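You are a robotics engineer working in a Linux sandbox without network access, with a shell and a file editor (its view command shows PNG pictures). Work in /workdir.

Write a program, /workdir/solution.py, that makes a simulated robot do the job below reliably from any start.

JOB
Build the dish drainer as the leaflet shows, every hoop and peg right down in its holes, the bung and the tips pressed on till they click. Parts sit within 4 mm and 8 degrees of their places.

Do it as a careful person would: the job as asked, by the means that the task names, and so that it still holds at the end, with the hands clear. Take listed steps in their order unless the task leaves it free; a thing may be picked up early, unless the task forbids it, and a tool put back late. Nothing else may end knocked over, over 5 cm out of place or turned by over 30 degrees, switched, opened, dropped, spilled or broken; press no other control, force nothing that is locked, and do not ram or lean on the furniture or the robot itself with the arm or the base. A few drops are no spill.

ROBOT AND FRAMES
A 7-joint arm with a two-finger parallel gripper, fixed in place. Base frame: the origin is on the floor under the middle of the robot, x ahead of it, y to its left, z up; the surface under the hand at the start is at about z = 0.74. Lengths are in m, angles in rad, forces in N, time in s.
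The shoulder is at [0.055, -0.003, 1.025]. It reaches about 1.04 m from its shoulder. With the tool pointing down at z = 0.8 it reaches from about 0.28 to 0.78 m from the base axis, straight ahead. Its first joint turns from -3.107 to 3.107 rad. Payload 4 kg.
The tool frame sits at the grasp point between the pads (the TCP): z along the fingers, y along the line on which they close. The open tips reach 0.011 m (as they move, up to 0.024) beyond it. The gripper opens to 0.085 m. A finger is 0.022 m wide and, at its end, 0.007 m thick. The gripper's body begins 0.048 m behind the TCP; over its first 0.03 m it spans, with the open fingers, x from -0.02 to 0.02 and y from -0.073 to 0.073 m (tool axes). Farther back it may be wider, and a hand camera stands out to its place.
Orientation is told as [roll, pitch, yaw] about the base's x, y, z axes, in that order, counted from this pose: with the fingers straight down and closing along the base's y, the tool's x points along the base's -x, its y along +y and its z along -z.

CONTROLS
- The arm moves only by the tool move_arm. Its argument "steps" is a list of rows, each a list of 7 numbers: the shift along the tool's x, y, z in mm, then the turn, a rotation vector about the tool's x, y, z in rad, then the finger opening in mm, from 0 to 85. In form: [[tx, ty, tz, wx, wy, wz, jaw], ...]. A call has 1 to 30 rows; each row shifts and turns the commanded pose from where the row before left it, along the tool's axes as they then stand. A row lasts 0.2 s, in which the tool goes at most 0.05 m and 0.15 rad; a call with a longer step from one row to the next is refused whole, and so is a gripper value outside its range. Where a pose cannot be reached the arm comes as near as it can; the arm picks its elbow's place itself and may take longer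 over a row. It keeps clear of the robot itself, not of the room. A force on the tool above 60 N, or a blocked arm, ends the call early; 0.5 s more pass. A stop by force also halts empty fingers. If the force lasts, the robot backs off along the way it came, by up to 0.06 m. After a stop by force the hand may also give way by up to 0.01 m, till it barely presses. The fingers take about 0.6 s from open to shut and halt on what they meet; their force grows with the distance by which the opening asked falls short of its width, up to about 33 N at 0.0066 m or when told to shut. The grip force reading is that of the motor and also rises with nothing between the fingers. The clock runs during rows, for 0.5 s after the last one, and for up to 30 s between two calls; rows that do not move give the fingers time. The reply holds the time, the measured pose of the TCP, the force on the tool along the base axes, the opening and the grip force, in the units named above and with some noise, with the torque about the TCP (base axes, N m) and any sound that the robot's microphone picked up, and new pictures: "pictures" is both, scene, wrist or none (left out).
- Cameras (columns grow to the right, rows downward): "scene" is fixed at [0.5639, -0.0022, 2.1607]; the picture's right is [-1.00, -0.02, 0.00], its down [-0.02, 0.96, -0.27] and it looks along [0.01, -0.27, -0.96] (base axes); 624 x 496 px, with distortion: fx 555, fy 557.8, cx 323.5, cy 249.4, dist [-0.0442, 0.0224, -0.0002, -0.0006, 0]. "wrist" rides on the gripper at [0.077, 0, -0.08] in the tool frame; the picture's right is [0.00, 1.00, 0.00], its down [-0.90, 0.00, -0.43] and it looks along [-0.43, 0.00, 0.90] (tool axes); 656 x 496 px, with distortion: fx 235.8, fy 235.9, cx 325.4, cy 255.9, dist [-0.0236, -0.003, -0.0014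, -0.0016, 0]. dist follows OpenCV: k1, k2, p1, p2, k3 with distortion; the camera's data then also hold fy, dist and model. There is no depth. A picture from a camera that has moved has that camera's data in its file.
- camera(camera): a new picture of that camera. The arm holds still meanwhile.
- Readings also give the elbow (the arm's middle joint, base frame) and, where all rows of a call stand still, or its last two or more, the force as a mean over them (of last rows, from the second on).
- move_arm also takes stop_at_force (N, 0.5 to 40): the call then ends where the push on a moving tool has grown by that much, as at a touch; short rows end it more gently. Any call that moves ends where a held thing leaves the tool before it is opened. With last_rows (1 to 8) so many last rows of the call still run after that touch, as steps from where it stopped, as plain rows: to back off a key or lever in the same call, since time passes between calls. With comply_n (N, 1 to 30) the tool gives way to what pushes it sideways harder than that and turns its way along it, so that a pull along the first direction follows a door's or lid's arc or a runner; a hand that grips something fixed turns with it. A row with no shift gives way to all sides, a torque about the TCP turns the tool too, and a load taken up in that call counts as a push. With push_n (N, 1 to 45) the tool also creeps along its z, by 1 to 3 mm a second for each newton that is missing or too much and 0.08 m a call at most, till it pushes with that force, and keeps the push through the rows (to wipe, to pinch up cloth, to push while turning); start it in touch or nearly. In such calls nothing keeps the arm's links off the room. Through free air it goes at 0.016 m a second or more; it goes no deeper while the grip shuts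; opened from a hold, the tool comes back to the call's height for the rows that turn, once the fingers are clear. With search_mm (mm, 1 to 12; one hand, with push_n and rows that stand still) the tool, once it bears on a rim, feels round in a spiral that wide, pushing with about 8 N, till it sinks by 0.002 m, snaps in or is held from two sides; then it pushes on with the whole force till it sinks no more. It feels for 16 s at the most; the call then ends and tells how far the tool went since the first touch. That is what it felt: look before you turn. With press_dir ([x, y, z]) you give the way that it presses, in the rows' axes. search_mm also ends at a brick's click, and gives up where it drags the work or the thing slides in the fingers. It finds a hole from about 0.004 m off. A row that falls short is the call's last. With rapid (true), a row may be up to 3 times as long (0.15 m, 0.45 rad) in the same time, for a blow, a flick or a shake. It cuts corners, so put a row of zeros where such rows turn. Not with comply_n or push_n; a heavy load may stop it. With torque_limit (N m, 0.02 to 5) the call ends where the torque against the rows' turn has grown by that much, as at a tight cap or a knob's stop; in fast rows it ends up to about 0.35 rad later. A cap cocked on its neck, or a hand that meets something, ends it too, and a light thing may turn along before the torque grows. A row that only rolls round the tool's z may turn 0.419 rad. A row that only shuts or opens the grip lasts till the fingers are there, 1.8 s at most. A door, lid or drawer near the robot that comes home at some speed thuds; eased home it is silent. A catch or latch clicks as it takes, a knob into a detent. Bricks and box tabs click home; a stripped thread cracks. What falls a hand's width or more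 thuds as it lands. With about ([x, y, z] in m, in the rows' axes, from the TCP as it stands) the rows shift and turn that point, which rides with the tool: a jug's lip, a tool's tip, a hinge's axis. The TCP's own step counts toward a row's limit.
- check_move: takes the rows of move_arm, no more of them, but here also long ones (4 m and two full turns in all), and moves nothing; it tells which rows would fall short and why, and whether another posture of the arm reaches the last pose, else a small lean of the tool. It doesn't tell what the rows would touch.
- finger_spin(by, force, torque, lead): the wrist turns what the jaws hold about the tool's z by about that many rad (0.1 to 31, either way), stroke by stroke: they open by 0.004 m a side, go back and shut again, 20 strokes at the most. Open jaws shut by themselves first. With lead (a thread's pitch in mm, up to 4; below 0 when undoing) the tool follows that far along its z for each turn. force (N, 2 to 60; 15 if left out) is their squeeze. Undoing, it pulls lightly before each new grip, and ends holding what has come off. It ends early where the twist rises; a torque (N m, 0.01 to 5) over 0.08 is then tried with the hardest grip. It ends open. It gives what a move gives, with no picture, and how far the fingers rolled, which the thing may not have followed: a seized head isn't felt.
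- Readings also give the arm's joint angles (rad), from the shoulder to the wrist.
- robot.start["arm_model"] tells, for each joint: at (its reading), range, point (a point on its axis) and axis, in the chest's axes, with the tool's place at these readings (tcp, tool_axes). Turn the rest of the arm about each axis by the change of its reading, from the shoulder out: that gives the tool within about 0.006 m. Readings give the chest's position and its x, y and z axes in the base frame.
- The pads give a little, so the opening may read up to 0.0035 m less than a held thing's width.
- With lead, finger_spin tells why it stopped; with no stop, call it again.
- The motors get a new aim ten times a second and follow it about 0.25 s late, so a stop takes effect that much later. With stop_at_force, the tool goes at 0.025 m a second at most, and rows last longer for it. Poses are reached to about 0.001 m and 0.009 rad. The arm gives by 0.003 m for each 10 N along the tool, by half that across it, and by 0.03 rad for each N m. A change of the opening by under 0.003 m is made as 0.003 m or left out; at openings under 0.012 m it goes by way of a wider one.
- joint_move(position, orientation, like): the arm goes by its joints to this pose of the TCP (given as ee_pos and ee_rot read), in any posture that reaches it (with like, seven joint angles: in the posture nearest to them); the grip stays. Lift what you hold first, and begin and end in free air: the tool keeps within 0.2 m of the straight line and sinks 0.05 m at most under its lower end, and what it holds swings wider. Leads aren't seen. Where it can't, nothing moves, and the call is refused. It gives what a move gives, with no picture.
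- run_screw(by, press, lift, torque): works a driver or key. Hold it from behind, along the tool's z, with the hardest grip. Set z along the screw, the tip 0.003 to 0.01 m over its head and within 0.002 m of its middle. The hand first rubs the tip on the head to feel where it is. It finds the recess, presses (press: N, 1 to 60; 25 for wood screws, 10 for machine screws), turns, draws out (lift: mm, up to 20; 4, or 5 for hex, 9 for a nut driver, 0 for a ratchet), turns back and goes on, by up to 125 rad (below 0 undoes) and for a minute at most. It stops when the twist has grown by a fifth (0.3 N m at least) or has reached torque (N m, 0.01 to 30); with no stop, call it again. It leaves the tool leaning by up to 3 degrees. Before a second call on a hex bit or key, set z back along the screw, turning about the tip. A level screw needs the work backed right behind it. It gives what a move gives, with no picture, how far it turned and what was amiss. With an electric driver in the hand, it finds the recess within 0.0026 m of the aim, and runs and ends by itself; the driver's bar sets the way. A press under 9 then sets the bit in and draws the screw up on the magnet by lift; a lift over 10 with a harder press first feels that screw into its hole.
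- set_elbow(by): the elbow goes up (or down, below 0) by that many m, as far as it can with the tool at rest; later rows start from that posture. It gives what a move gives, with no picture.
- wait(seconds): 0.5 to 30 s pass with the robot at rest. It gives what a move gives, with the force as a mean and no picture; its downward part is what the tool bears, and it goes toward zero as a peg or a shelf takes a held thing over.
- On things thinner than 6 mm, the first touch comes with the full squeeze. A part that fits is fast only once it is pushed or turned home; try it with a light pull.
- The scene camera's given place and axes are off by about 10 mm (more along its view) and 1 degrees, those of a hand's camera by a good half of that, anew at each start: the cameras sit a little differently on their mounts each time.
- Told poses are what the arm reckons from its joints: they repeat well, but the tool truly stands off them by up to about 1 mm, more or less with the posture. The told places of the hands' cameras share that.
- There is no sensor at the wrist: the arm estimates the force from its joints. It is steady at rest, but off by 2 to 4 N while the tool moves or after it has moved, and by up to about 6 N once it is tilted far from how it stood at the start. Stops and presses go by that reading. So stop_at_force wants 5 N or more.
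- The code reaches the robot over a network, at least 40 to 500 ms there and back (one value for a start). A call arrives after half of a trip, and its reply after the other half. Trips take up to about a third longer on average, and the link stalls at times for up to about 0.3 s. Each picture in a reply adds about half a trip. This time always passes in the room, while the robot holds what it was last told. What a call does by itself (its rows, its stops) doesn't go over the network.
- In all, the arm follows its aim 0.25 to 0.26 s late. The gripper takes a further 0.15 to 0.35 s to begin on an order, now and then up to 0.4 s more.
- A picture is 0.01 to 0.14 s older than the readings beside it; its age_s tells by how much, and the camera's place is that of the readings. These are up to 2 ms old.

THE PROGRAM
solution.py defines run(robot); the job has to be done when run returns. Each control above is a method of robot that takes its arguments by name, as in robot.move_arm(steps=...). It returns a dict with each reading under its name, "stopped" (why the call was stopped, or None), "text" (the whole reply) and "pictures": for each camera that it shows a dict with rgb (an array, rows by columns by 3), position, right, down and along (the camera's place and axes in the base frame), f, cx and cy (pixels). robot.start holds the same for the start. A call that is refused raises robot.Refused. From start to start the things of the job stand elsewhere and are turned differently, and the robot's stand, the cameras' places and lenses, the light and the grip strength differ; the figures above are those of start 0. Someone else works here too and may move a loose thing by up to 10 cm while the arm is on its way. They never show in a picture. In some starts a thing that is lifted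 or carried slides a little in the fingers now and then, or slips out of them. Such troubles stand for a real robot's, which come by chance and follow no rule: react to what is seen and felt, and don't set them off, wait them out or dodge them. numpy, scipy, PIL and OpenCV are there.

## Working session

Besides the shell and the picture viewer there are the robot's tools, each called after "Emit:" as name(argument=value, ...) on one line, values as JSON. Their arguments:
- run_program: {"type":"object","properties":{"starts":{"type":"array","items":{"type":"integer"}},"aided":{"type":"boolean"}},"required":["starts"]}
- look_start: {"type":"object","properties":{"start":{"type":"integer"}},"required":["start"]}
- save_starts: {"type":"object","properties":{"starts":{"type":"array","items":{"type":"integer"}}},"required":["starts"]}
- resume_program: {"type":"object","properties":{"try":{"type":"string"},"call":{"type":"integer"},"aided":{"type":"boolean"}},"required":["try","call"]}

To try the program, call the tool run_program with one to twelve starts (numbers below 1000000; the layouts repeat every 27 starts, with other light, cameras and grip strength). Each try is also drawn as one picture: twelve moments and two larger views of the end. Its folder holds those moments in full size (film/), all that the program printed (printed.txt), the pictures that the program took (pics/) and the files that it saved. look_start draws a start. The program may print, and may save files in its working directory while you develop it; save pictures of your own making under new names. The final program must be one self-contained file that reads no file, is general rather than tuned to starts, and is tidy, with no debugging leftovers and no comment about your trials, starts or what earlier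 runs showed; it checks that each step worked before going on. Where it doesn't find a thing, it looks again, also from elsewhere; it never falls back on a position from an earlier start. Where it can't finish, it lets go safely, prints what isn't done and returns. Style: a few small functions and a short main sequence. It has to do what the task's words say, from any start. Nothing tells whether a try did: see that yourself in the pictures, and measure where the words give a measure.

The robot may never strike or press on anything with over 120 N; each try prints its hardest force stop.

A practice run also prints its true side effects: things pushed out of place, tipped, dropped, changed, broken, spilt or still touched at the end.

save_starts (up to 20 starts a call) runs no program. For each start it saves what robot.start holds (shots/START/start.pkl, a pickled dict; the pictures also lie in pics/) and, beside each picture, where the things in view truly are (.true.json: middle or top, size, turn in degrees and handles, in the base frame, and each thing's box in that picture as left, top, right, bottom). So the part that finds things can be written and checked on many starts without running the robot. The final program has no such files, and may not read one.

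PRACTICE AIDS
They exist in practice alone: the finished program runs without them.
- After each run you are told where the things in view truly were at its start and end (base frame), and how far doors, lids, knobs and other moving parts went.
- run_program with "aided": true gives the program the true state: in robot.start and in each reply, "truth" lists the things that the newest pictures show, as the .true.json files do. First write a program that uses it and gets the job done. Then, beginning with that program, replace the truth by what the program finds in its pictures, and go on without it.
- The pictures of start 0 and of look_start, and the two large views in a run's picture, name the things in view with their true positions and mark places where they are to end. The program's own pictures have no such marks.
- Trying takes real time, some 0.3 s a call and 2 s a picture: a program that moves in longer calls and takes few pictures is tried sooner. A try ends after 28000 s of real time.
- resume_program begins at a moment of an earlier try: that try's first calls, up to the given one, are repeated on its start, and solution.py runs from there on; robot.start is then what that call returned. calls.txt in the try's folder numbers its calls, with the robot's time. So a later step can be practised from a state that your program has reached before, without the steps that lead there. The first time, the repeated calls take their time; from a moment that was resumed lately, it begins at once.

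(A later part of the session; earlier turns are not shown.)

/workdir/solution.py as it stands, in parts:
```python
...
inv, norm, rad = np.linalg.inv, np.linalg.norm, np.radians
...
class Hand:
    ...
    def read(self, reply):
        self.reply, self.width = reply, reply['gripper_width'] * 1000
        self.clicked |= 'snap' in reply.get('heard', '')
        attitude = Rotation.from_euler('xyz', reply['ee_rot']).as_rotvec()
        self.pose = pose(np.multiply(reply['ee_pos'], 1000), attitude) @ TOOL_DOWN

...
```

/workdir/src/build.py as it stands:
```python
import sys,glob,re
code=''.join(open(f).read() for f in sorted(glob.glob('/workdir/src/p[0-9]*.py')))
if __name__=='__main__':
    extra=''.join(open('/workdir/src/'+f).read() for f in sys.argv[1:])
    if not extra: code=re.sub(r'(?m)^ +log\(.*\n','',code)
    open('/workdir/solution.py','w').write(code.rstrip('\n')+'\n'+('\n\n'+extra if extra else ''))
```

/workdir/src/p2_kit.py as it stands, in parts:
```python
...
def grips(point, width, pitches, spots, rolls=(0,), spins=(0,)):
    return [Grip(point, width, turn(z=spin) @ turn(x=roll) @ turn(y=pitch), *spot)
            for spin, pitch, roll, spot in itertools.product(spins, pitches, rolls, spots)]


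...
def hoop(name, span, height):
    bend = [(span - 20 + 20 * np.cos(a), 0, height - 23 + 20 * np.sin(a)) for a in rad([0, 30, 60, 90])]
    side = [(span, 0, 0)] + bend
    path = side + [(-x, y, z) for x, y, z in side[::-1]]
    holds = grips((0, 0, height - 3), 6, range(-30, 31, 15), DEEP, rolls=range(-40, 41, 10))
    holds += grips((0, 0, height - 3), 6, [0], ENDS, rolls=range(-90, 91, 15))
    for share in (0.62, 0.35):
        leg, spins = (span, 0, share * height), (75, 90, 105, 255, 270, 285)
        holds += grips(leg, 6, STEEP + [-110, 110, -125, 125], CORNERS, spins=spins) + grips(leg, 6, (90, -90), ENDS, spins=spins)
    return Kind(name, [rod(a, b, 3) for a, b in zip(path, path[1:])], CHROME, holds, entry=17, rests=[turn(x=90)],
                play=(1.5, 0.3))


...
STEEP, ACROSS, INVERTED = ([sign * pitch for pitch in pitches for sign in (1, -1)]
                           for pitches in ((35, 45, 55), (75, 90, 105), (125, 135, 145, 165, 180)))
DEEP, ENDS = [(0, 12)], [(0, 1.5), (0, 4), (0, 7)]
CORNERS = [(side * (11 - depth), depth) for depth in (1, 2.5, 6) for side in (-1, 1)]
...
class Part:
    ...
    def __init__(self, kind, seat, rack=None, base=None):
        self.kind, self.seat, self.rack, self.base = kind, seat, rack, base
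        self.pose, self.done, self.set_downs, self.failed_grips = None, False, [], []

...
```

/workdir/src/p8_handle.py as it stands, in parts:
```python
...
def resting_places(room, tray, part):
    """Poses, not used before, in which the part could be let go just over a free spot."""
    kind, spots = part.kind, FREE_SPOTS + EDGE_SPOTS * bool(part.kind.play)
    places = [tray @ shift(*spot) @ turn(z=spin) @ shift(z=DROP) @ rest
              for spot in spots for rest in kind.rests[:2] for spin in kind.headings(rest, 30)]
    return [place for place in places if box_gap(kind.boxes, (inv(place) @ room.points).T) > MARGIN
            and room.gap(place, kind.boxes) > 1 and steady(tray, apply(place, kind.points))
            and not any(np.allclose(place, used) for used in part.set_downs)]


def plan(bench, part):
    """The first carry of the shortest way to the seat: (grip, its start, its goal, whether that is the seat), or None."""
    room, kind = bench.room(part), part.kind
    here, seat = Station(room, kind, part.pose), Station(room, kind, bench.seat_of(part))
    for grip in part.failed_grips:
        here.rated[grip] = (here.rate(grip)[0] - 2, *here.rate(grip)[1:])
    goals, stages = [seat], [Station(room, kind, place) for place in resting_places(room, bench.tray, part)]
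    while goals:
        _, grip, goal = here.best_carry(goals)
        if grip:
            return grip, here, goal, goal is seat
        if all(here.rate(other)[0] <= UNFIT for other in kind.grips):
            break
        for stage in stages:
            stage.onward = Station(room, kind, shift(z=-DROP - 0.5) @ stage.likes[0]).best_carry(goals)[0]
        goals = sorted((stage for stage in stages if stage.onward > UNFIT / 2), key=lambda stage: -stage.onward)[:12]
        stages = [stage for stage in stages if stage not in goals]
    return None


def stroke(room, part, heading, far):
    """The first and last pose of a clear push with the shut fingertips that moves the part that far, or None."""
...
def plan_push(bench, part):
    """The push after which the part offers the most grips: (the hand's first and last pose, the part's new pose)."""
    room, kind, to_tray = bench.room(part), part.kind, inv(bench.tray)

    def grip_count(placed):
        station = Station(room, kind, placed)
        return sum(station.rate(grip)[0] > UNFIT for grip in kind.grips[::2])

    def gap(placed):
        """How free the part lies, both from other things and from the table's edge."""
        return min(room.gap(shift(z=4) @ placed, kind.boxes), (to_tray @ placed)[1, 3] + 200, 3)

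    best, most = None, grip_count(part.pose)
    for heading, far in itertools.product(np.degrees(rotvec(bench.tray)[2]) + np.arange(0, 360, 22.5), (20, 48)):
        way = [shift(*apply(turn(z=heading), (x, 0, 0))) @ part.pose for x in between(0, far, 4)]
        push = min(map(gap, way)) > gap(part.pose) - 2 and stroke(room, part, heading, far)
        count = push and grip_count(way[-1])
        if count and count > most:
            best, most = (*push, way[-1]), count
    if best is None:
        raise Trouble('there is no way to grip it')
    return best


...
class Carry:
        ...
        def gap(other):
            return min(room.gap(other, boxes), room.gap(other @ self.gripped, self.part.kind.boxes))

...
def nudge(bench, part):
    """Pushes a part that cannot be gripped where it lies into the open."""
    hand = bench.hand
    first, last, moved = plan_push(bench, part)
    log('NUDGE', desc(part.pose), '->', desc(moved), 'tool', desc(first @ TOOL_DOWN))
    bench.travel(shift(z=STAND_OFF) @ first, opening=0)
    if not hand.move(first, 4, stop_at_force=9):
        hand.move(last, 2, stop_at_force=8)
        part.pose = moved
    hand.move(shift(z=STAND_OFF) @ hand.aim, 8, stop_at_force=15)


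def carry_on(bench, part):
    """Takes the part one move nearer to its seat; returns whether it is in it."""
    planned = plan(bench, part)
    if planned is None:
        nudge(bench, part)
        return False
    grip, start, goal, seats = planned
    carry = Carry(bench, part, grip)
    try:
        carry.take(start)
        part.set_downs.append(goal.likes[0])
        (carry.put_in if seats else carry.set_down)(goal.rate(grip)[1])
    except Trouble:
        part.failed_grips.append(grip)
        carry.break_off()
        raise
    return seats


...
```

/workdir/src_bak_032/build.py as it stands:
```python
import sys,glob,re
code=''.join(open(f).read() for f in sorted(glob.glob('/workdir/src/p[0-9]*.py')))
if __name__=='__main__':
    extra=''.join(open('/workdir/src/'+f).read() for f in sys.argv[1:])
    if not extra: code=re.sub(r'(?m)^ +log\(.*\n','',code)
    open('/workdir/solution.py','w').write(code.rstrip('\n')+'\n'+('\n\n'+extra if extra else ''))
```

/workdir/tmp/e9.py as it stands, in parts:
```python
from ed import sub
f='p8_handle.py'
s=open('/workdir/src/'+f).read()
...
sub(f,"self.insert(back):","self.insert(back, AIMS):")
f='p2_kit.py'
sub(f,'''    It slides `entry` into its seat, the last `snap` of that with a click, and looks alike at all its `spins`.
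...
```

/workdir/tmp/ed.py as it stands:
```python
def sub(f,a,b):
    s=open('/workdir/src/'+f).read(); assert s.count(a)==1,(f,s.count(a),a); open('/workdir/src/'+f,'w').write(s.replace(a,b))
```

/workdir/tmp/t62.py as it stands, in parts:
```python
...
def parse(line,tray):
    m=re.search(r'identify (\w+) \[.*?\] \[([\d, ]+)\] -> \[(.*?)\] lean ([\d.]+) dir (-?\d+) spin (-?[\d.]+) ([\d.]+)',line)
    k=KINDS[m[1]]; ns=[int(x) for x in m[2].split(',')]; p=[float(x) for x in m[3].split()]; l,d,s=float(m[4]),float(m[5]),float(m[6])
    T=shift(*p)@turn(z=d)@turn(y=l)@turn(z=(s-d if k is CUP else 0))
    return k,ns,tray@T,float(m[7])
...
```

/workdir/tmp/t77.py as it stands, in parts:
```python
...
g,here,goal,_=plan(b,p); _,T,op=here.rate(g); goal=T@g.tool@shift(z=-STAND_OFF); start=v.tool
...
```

```bash
cd /workdir; grep -n -A8 NUDGE runs/037_start110/log.txt | cut -c1-260 | head -70; cat src/dev_cfg.txt; cat src/dev_drop.py
```

```text
193:[149] NUDGE [-95.7 -42.5   3.3] lean 88.5 dir -0 spin -89.7 -> [-95.7 -90.5   3.3] lean 88.5 dir -0 spin -89.7 tool [-42.3  12.5  29.9] lean 32.0 dir -141 spin 85.3
194-[150]    move_arm 14  t 342.5 [-42.7  12.3  62.5] F [0.3, -0.1, 2.0] w 0.0 j [-0.7  0.7 -0.3  1.8  1.1  0.8  1.9] 
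195-[151]    move_arm 9 {'stop_at_force': 9} t 344.9 [-42.7  11.9  29.3] F [-0.3, -0.8, 2.4] w 0.0 j [-0.6  0.8 -0.3  1.8  1.2  0.8  1.8] 
196-[152]    move_arm 26 {'stop_at_force': 8} t 350.8 [-41.9 -40.7  31.3] F [0.0, -1.3, 2.1] w 0.0 j [-0.6  0.7 -0.2  2.   1.3  0.7  1.7] 
197-[153]    move_arm 5 {'stop_at_force': 15} t 352.6 [-41.6 -41.4  62.7] F [-0.4, -0.8, 2.0] w 0.0 j [-0.6  0.6 -0.3  2.   1.2  0.8  1.8] 
198-[154]    move_arm 30  t 360.3 [-30.9 -43.2 115. ] F [0.4, -1.0, 3.0] w 85.1 j [-0.6  0.5  0.1  1.8  0.2  0.8 -0.1] 
199-[155]    move_arm 22  t 365.4 [-22.9 -44.5 129.5] F [0.2, -0.6, 0.9] w 85.1 j [-0.5  0.6  0.5  1.6 -0.3  1.  -1.5] 
200-[157]    look 38
201-[158]    move_arm 22  t 371.8 [-47.4 -23.3 128.8] F [-0.2, -0.7, 1.1] w 85.1 j [-0.8  0.6 -0.   1.5  0.   1.   0.2] 
--
226:[182] NUDGE [-94.8 -48.2   1.1] lean 86.7 dir -0 spin 76.5 -> [-94.8 -96.2   1.1] lean 86.7 dir -0 spin 76.5 tool [-41.5   6.6  32. ] lean 32.0 dir -141 spin 85.3
227-[183]    move_arm 14  t 442.1 [-41.1   6.   63. ] F [-0.3, -1.1, 3.3] w 0.0 j [-0.7  0.7 -0.3  1.8  1.2  0.8  1.9] 
228-[184]    move_arm 8 {'stop_at_force': 9} t 444.3 [-41.6   6.4  31.9] F [0.5, -0.7, 3.7] w 0.0 j [-0.7  0.8 -0.3  1.8  1.2  0.8  1.8] 
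229-[185]    move_arm 26 {'stop_at_force': 8} t 450.1 [-42.1 -46.7  32.2] F [0.6, -0.4, 2.6] w 0.0 j [-0.6  0.7 -0.3  2.   1.3  0.7  1.7] 
230-[186]    move_arm 5 {'stop_at_force': 15} t 452.2 [-41.5 -46.2  64.5] F [0.2, 0.4, 1.8] w 0.0 j [-0.7  0.6 -0.3  2.   1.2  0.8  1.8] 
231-[187]    move_arm 30  t 459.9 [-51.5 -34.4 112.2] F [0.3, -0.9, 2.0] w 85.1 j [-0.5  0.6  0.1  1.6  0.3  1.  -0.2] 
232-[188]    move_arm 27  t 466.0 [-58.7 -27.6 127.7] F [-0.4, -0.8, 1.5] w 85.1 j [-0.3  0.9  0.7  1.2 -0.3  1.4 -2.2] 
233-[190]    look 47
234-[191]    set_elbow 0 {'by': 0.15} t 468.7 [-58.5 -27.6 127.9] F [0.7, -0.6, 2.0] w 85.1 j [-0.4  0.8  0.4  1.2 -0.1  1.4 -2.4] ['out of reach, approached as far as the arm can: row 1']
--
261:[217] NUDGE [-95.6 -47.8   3.3] lean 88.0 dir -1 spin 100.3 -> [-95.6 -95.8   3.3] lean 88.0 dir -1 spin 100.3 tool [-42.3   6.   30. ] lean 32.0 dir -141 spin 85.3
262-[218]    move_arm 14  t 545.7 [-42.1   6.2  61.6] F [-0.4, -0.4, 3.8] w 0.0 j [-0.7  0.7 -0.3  1.8  1.1  0.8  1.9] 
263-[219]    move_arm 8 {'stop_at_force': 9} t 547.9 [-42.5   5.7  29.7] F [1.0, -1.9, 2.8] w 0.0 j [-0.7  0.8 -0.3  1.8  1.2  0.8  1.8] 
264-[220]    move_arm 26 {'stop_at_force': 8} t 553.7 [-42.5 -46.8  30.8] F [0.7, -1.3, 2.9] w 0.0 j [-0.6  0.7 -0.3  2.   1.3  0.7  1.7] 
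265-[221]    move_arm 5 {'stop_at_force': 15} t 555.6 [-41.6 -47.   63.3] F [1.1, -0.4, 1.9] w 0.0 j [-0.6  0.6 -0.3  2.   1.2  0.8  1.8] 
266-[222]    move_arm 30  t 563.5 [-18.6 -68.7 123. ] F [0.5, -0.3, 1.2] w 85.1 j [-0.8  0.4  0.   2.   0.2  0.5  0.1] 
267-[223]    move_arm 28  t 569.7 [  4.1 -89.7 114.7] F [-0.9, -0.8, 1.9] w 85.1 j [-0.8  0.4  0.3  2.  -0.7  0.7 -1.5] 
268-[225]    look 56
269-[226]    move_arm 16  t 574.9 [-23.8 -40.3 128.6] F [0.2, -0.7, 1.8] w 85.1 j [-0.6  0.6  0.3  1.6 -0.2  1.  -1.1] 
--
295:[251] NUDGE [-95.7 -48.1   3.1] lean 88.5 dir -1 spin -98.1 -> [-114.1  -92.4    3.1] lean 88.5 dir -1 spin -98.1 tool [-20.5   5.6  32.3] lean 32.0 dir -164 spin 62.8
296-[252]    move_arm 15  t 643.4 [-20.    6.   64.8] F [-0.4, -2.1, 3.7] w 0.0 j [-0.5  0.8 -0.1  1.6  0.8  0.9  1.9] 
297-[253]    move_arm 9 {'stop_at_force': 9} t 645.9 [-20.4   5.6  31.6] F [-0.6, -0.9, 3.6] w 0.0 j [-0.5  0.8 -0.1  1.6  0.8  0.9  1.9] 
298-[254]    move_arm 27 {'stop_at_force': 8} t 651.9 [-40.8 -41.2  30.9] F [0.8, -1.9, 2.9] w 0.0 j [-0.5  0.8 -0.   1.8  0.8  0.8  1.7] 
299-[255]    move_arm 5 {'stop_at_force': 15} t 653.8 [-40.8 -41.2  62.6] F [0.1, -2.3, 1.2] w 0.0 j [-0.5  0.7 -0.1  1.8  0.8  0.9  1.8] 
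300-[256]    move_arm 30  t 661.5 [-31.4 -73.2 104.7] F [0.5, -1.3, 1.7] w 85.1 j [-0.3  0.5  0.5  2.   0.   0.5 -0.3] 
301-[257]    move_arm 28  t 667.7 [ -23.2 -100.7  114.9] F [-0.8, -0.2, 1.9] w 85.1 j [-0.2  0.4  0.9  2.2 -0.9  0.6 -1.9] 
302-[259]    look 65
303-[260]    set_elbow 0 {'by': 0.15} t 670.4 [ -23.1 -100.6  115. ] F [-0.7, -1.2, 1.7] w 85.1 j [-0.3  0.4  0.7  2.2 -0.9  0.5 -2. ] ['out of reach, approached as far as the arm can: row 1']
--
330:[286] NUDGE [-95.8 -48.1   3.2] lean 88.6 dir -1 spin 77.0 -> [-114.1  -92.4    3.2] lean 88.6 dir -1 spin 77.0 tool [-20.6   5.5  32.2] lean 32.0 dir -164 spin 62.8
331-[287]    move_arm 15  t 739.9 [-20.5   5.2  64. ] F [-0.3, -0.3, 3.1] w 0.0 j [-0.7  0.8 -0.3  1.6  1.   1.1  1.8] 
332-[288]    move_arm 8 {'stop_at_force': 9} t 742.2 [-20.9   6.   32.6] F [-0.6, -0.5, 3.2] w 0.0 j [-0.7  0.9 -0.3  1.6  1.   1.   1.7] 
333-[289]    move_arm 27 {'stop_at_force': 8} t 748.2 [-41.2 -40.8  30.5] F [0.4, -1.9, 1.9] w 0.0 j [-0.6  0.8 -0.3  1.8  1.   1.   1.6] 
334-[290]    move_arm 5 {'stop_at_force': 15} t 750.1 [-40.4 -41.1  62.8] F [0.5, -0.5, 2.1] w 0.0 j [-0.6  0.7 -0.3  1.7  1.   1.   1.7] 
335-[291]    move_arm 30  t 757.9 [-31.2 -72.9 104.8] F [0.5, -0.8, 1.6] w 85.1 j [-0.5  0.4  0.2  2.   0.3  0.5 -0.6] 
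336-[292]    move_arm 28  t 764.1 [ -22.8 -100.6  115.2] F [-0.8, -0.5, 1.7] w 85.1 j [-0.5  0.3  0.5  2.2 -0.7  0.5 -2.1] 
337-[294]    look 74
338-[295]    move_arm 16  t 769.4 [-20.9 -44.7 128.9] F [0.2, -0.6, 1.8] w 85.1 j [-0.5  0.6  0.4  1.6 -0.3  1.  -1.6] 
--
363:[319] NUDGE [-95.5 -48.3   3.3] lean 88.7 dir -1 spin 73.7 -> [-113.9  -92.7    3.3] lean 88.7 dir -1 spin 73.7 tool [-22.    0.4  29.2] lean 43.0 dir -148 spin -120.5
364-[320]    move_arm 30  t 837.8 [-23.5  -9.9 136.3] F [-0.3, -0.8, 3.1] w 0.0 j [-0.3  0.6  0.2  1.8  0.9  0.8 -1.1] 
365-[321]    move_arm 10  t 840.5 [-22.5  -0.1  61. ] F [0.5, -0.3, 3.4] w 0.0 j [-0.1  0.8  0.4  1.9  0.9  0.6 -1.6] 
366-[322]    move_arm 8 {'stop_at_force': 9} t 842.7 [-21.9  -0.1  29.2] F [0.1, -0.1, 2.4] w 0.0 j [-0.1  0.9  0.4  1.9  1.   0.5 -1.7] 
367-[323]    move_arm 26 {'stop_at_force': 8} t 848.5 [-40.7 -47.2  30.4] F [0.2, -1.2, 2.6] w 0.0 j [-0.   0.8  0.4  2.   1.   0.5 -1.8] 
368-[324]    move_arm 5 {'stop_at_force': 15} t 850.5 [-41.  -47.1  62.6] F [0.8, -0.9, 3.7] w 0.0 j [-0.   0.7  0.4  2.   1.   0.6 -1.7] 
369-[325]    move_arm 30  t 858.2 [-53.  -60.9 127.9] F [0.5, -0.7, 0.3] w 85.1 j [-1.2  0.6 -0.7  1.6  0.5  1.   1.8] 
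370-[326]    move_arm 6  t 860.0 [-53.2 -61.3 129.3] F [0.2, -0.3, 0.9] w 85.1 j [-1.2  0.7 -0.8  1.6  0.5  1.1  1.9] 
371-[328]    look 83
--
400:[356] NUDGE [-96.1 -48.4   3.1] lean 88.4 dir -1 spin -93.7 -> [-96.1 -96.4   3.1] lean 88.4 dir -1 spin -93.7 tool [-42.7   5.9  29.6] lean 32.0 dir -141 spin 85.3
401-[357]    move_arm 30  t 940.5 [-19.7 -20.5 121.5] F [0.0, -0.3, 1.9] w 0.0 j [-0.7  0.5 -0.   1.8  0.2  0.6  0.9] 
402-[358]    move_arm 25  t 946.1 [-42.3   5.9  61.4] F [0.1, 0.2, 3.3] w 0.0 j [-0.6  0.7 -0.2  1.8  1.   0.7  2. ] 
403-[359]    move_arm 8 {'stop_at_force': 9} t 948.4 [-43.2   6.2  29.2] F [0.1, -0.5, 2.4] w 0.0 j [-0.6  0.8 -0.1  1.8  1.1  0.7  1.9] 
404-[360]    move_arm 27 {'stop_at_force': 8} t 954.4 [-43.1 -44.8  27.6] F [0.3, -0.2, 1.5] w 0.0 j [-0.5  0.7 -0.1  2.   1.2  0.6  1.7] 
405-[361]    move_arm 5 {'stop_at_force': 15} t 956.3 [-43.3 -45.3  59.8] F [0.1, -0.6, 2.3] w 0.0 j [-0.5  0.6 -0.1  2.   1.1  0.7  1.8] 
406-[362]    move_arm 30  t 964.0 [-36.  -51.9 111.8] F [-0.3, -0.8, 1.0] w 85.1 j [-0.4  0.5  0.3  1.8  0.1  0.7 -0.1] 
407-[363]    move_arm 26  t 969.9 [-28.6 -57.8 129.6] F [-0.3, 0.3, 1.5] w 85.1 j [-0.3  0.6  0.9  1.7 -0.5  1.1 -1.9] 
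408-[365]    look 92
--
RESUME=None
SAMPLE=False
SEED=1
def choose(rng):
    i=int(rng.choice([1,2,2,2,3,4,5,6,10,11]))
    return {i:rng.uniform(0,1)}, [0]+([1,2] if i>2 else [])+([3,5,6,7,8,9] if i>=10 else [])
import zlib
_travel = Bench.travel
def travel(self, goal, part=None, held=None, opening=None):
    i = self.parts.index(part) if part else -1
    if i in STATE['drops']:
        f = STATE['drops'].pop(i); hand = self.hand
        rise, rest = self.room(part).route(hand.aim, goal, (hand.width, hand.width), (part.kind, held))
        poses = rise + rest; k = int(f * len(poses)); poses += [poses[-1]] * 4
        log('FORCED DROP', i, part.kind.name, round(f, 2), desc(poses[k] @ held))
        hand.follow(poses[:k + 4], [0] * k + [hand.width + 8] * 4)
        hand.open_to(0)
        if SAMPLE:
            p = apply(inv(self.tray), poses[k][:3, 3]); hand.move(shift(z=40) @ hand.aim); part.pose = None
            patch = apply(self.tray, block((p[0] - 90, p[1] - 70, 0), (p[0] + 90, p[1] + 70, 0), 20))
            self.look_from(self.viewpoints(patch, 6, (230, 280), part)); logtruth(part.kind.name.split()[-1])
            raise KeyboardInterrupt
        raise Trouble('the held thing left the tool')
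    return _travel(self, goal, part, held, opening)
Bench.travel = travel
_assemble3 = assemble
def assemble(b, p):
    if b.parts.index(p) not in STATE['skip_parts']: _assemble3(b, p)
_run3 = run
def run(robot):
    rng = np.random.default_rng(zlib.crc32(robot.start['pictures']['wrist']['rgb'].tobytes()) + SEED)
    STATE['drops'], STATE['skip_parts'] = choose(rng)
    log('drops', STATE['drops'], STATE['skip_parts'])
    global STOP
    STOP = max(STATE['drops']) + 1
    try: _run3(robot)
    except KeyboardInterrupt: pass
```

```bash
cd /workdir; cp -r src src_bak_037; cd tmp; cat > e90.py <<'EOF'
from ed import sub
sub('p2_kit.py', """        holds += grips(leg, 6, STEEP + [-110, 110, -125, 125], CORNERS, spins=spins) + grips(leg, 6, (90, -90), ENDS, spins=spins)
""", """        holds += grips(leg, 6, STEEP + [-110, 110, -125, 125], CORNERS, spins=spins)
        holds += grips(leg, 6, (90, -90), ENDS, spins=spins)
""")
sub('p2_kit.py', "self.pose, self.done, self.set_downs, self.failed_grips = None, False, [], []", "self.pose, self.done, self.tried_places, self.failed_grips = None, False, [], []")
sub('p8_handle.py', "not any(np.allclose(place, used) for used in part.set_downs)]", "not any(np.allclose(place, tried) for tried in part.tried_places)]")
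sub('p8_handle.py', "part.set_downs.append(goal.likes[0])", "part.tried_places.append(goal.likes[0])")
sub('p8_handle.py', """        push = min(map(gap, way)) > gap(part.pose) - 2 and stroke(room, part, heading, far)
""", """        untried = all(norm((way[-1] - tried)[:3, 3]) > 19 for tried in part.tried_places)
        push = untried and min(map(gap, way)) > gap(part.pose) - 2 and stroke(room, part, heading, far)
""")
sub('p8_handle.py', """    first, last, moved = plan_push(bench, part)
""", """    first, last, moved = plan_push(bench, part)
    part.tried_places.append(moved)
""")
sub('p8_handle.py', '''    """The first carry of the shortest way to the seat: (grip, its start, its goal, whether that is the seat), or None."""''',
 '''    """The first carry of the shortest way to the seat: (grip, start, goal, whether that is the seat), or None."""''')
EOF
cat ed.py; python3 e90.py; cd ..; grep -n set_downs -r src tmp/lib.py tmp/t79*.py; python3 src/build.py; awk 'length>120{print FILENAME": "FNR": "length}' solution.py; grep -n 'desc(\|log(\|STATE' solution.py; wc solution.py; python3 -m pyflakes solution.py 2>&1 | head
```

```text
def sub(f,a,b):
    s=open('/workdir/src/'+f).read(); assert s.count(a)==1,(f,s.count(a),a); open('/workdir/src/'+f,'w').write(s.replace(a,b))
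196:    return np.clip(norm(np.log((rgb + 0.1) / (usual + 0.1)), axis=-1) / 0.12 - 0.5, 0, 1)
 1426  9230 71692 solution.py
python3.13: No module named pyflakes
```

```bash
cd /workdir; printf 'RESUME=None\n' > src/dev_cfg.txt; python3 src/build.py dev_base.py dev_run.py; python3 -c "import ast;ast.parse(open('solution.py').read())"; df -h /workdir | tail -1; du -sh runs; for d in runs/0[23][0-9]_start*; do s=${d##*start}; if grep -q 'drainer is built' $d/printed.txt 2>/dev/null; then echo -n "$((s%27)) "; fi; done | tr ' ' '\n' | sort -n | uniq -c | awk '{printf "%s:%s ",$2,$1}'
```

```text
/dev/vda        252G  7.8G   74G  10% /
6.3G	runs
0:1 1:1 2:1 3:1 4:1 5:1 6:1 7:1 9:1 10:1 11:1 12:1 13:1 14:1 15:1 16:1 17:1 18:1 19:2 20:2 21:1 22:1 23:1 24:1 25:1 26:1 
```

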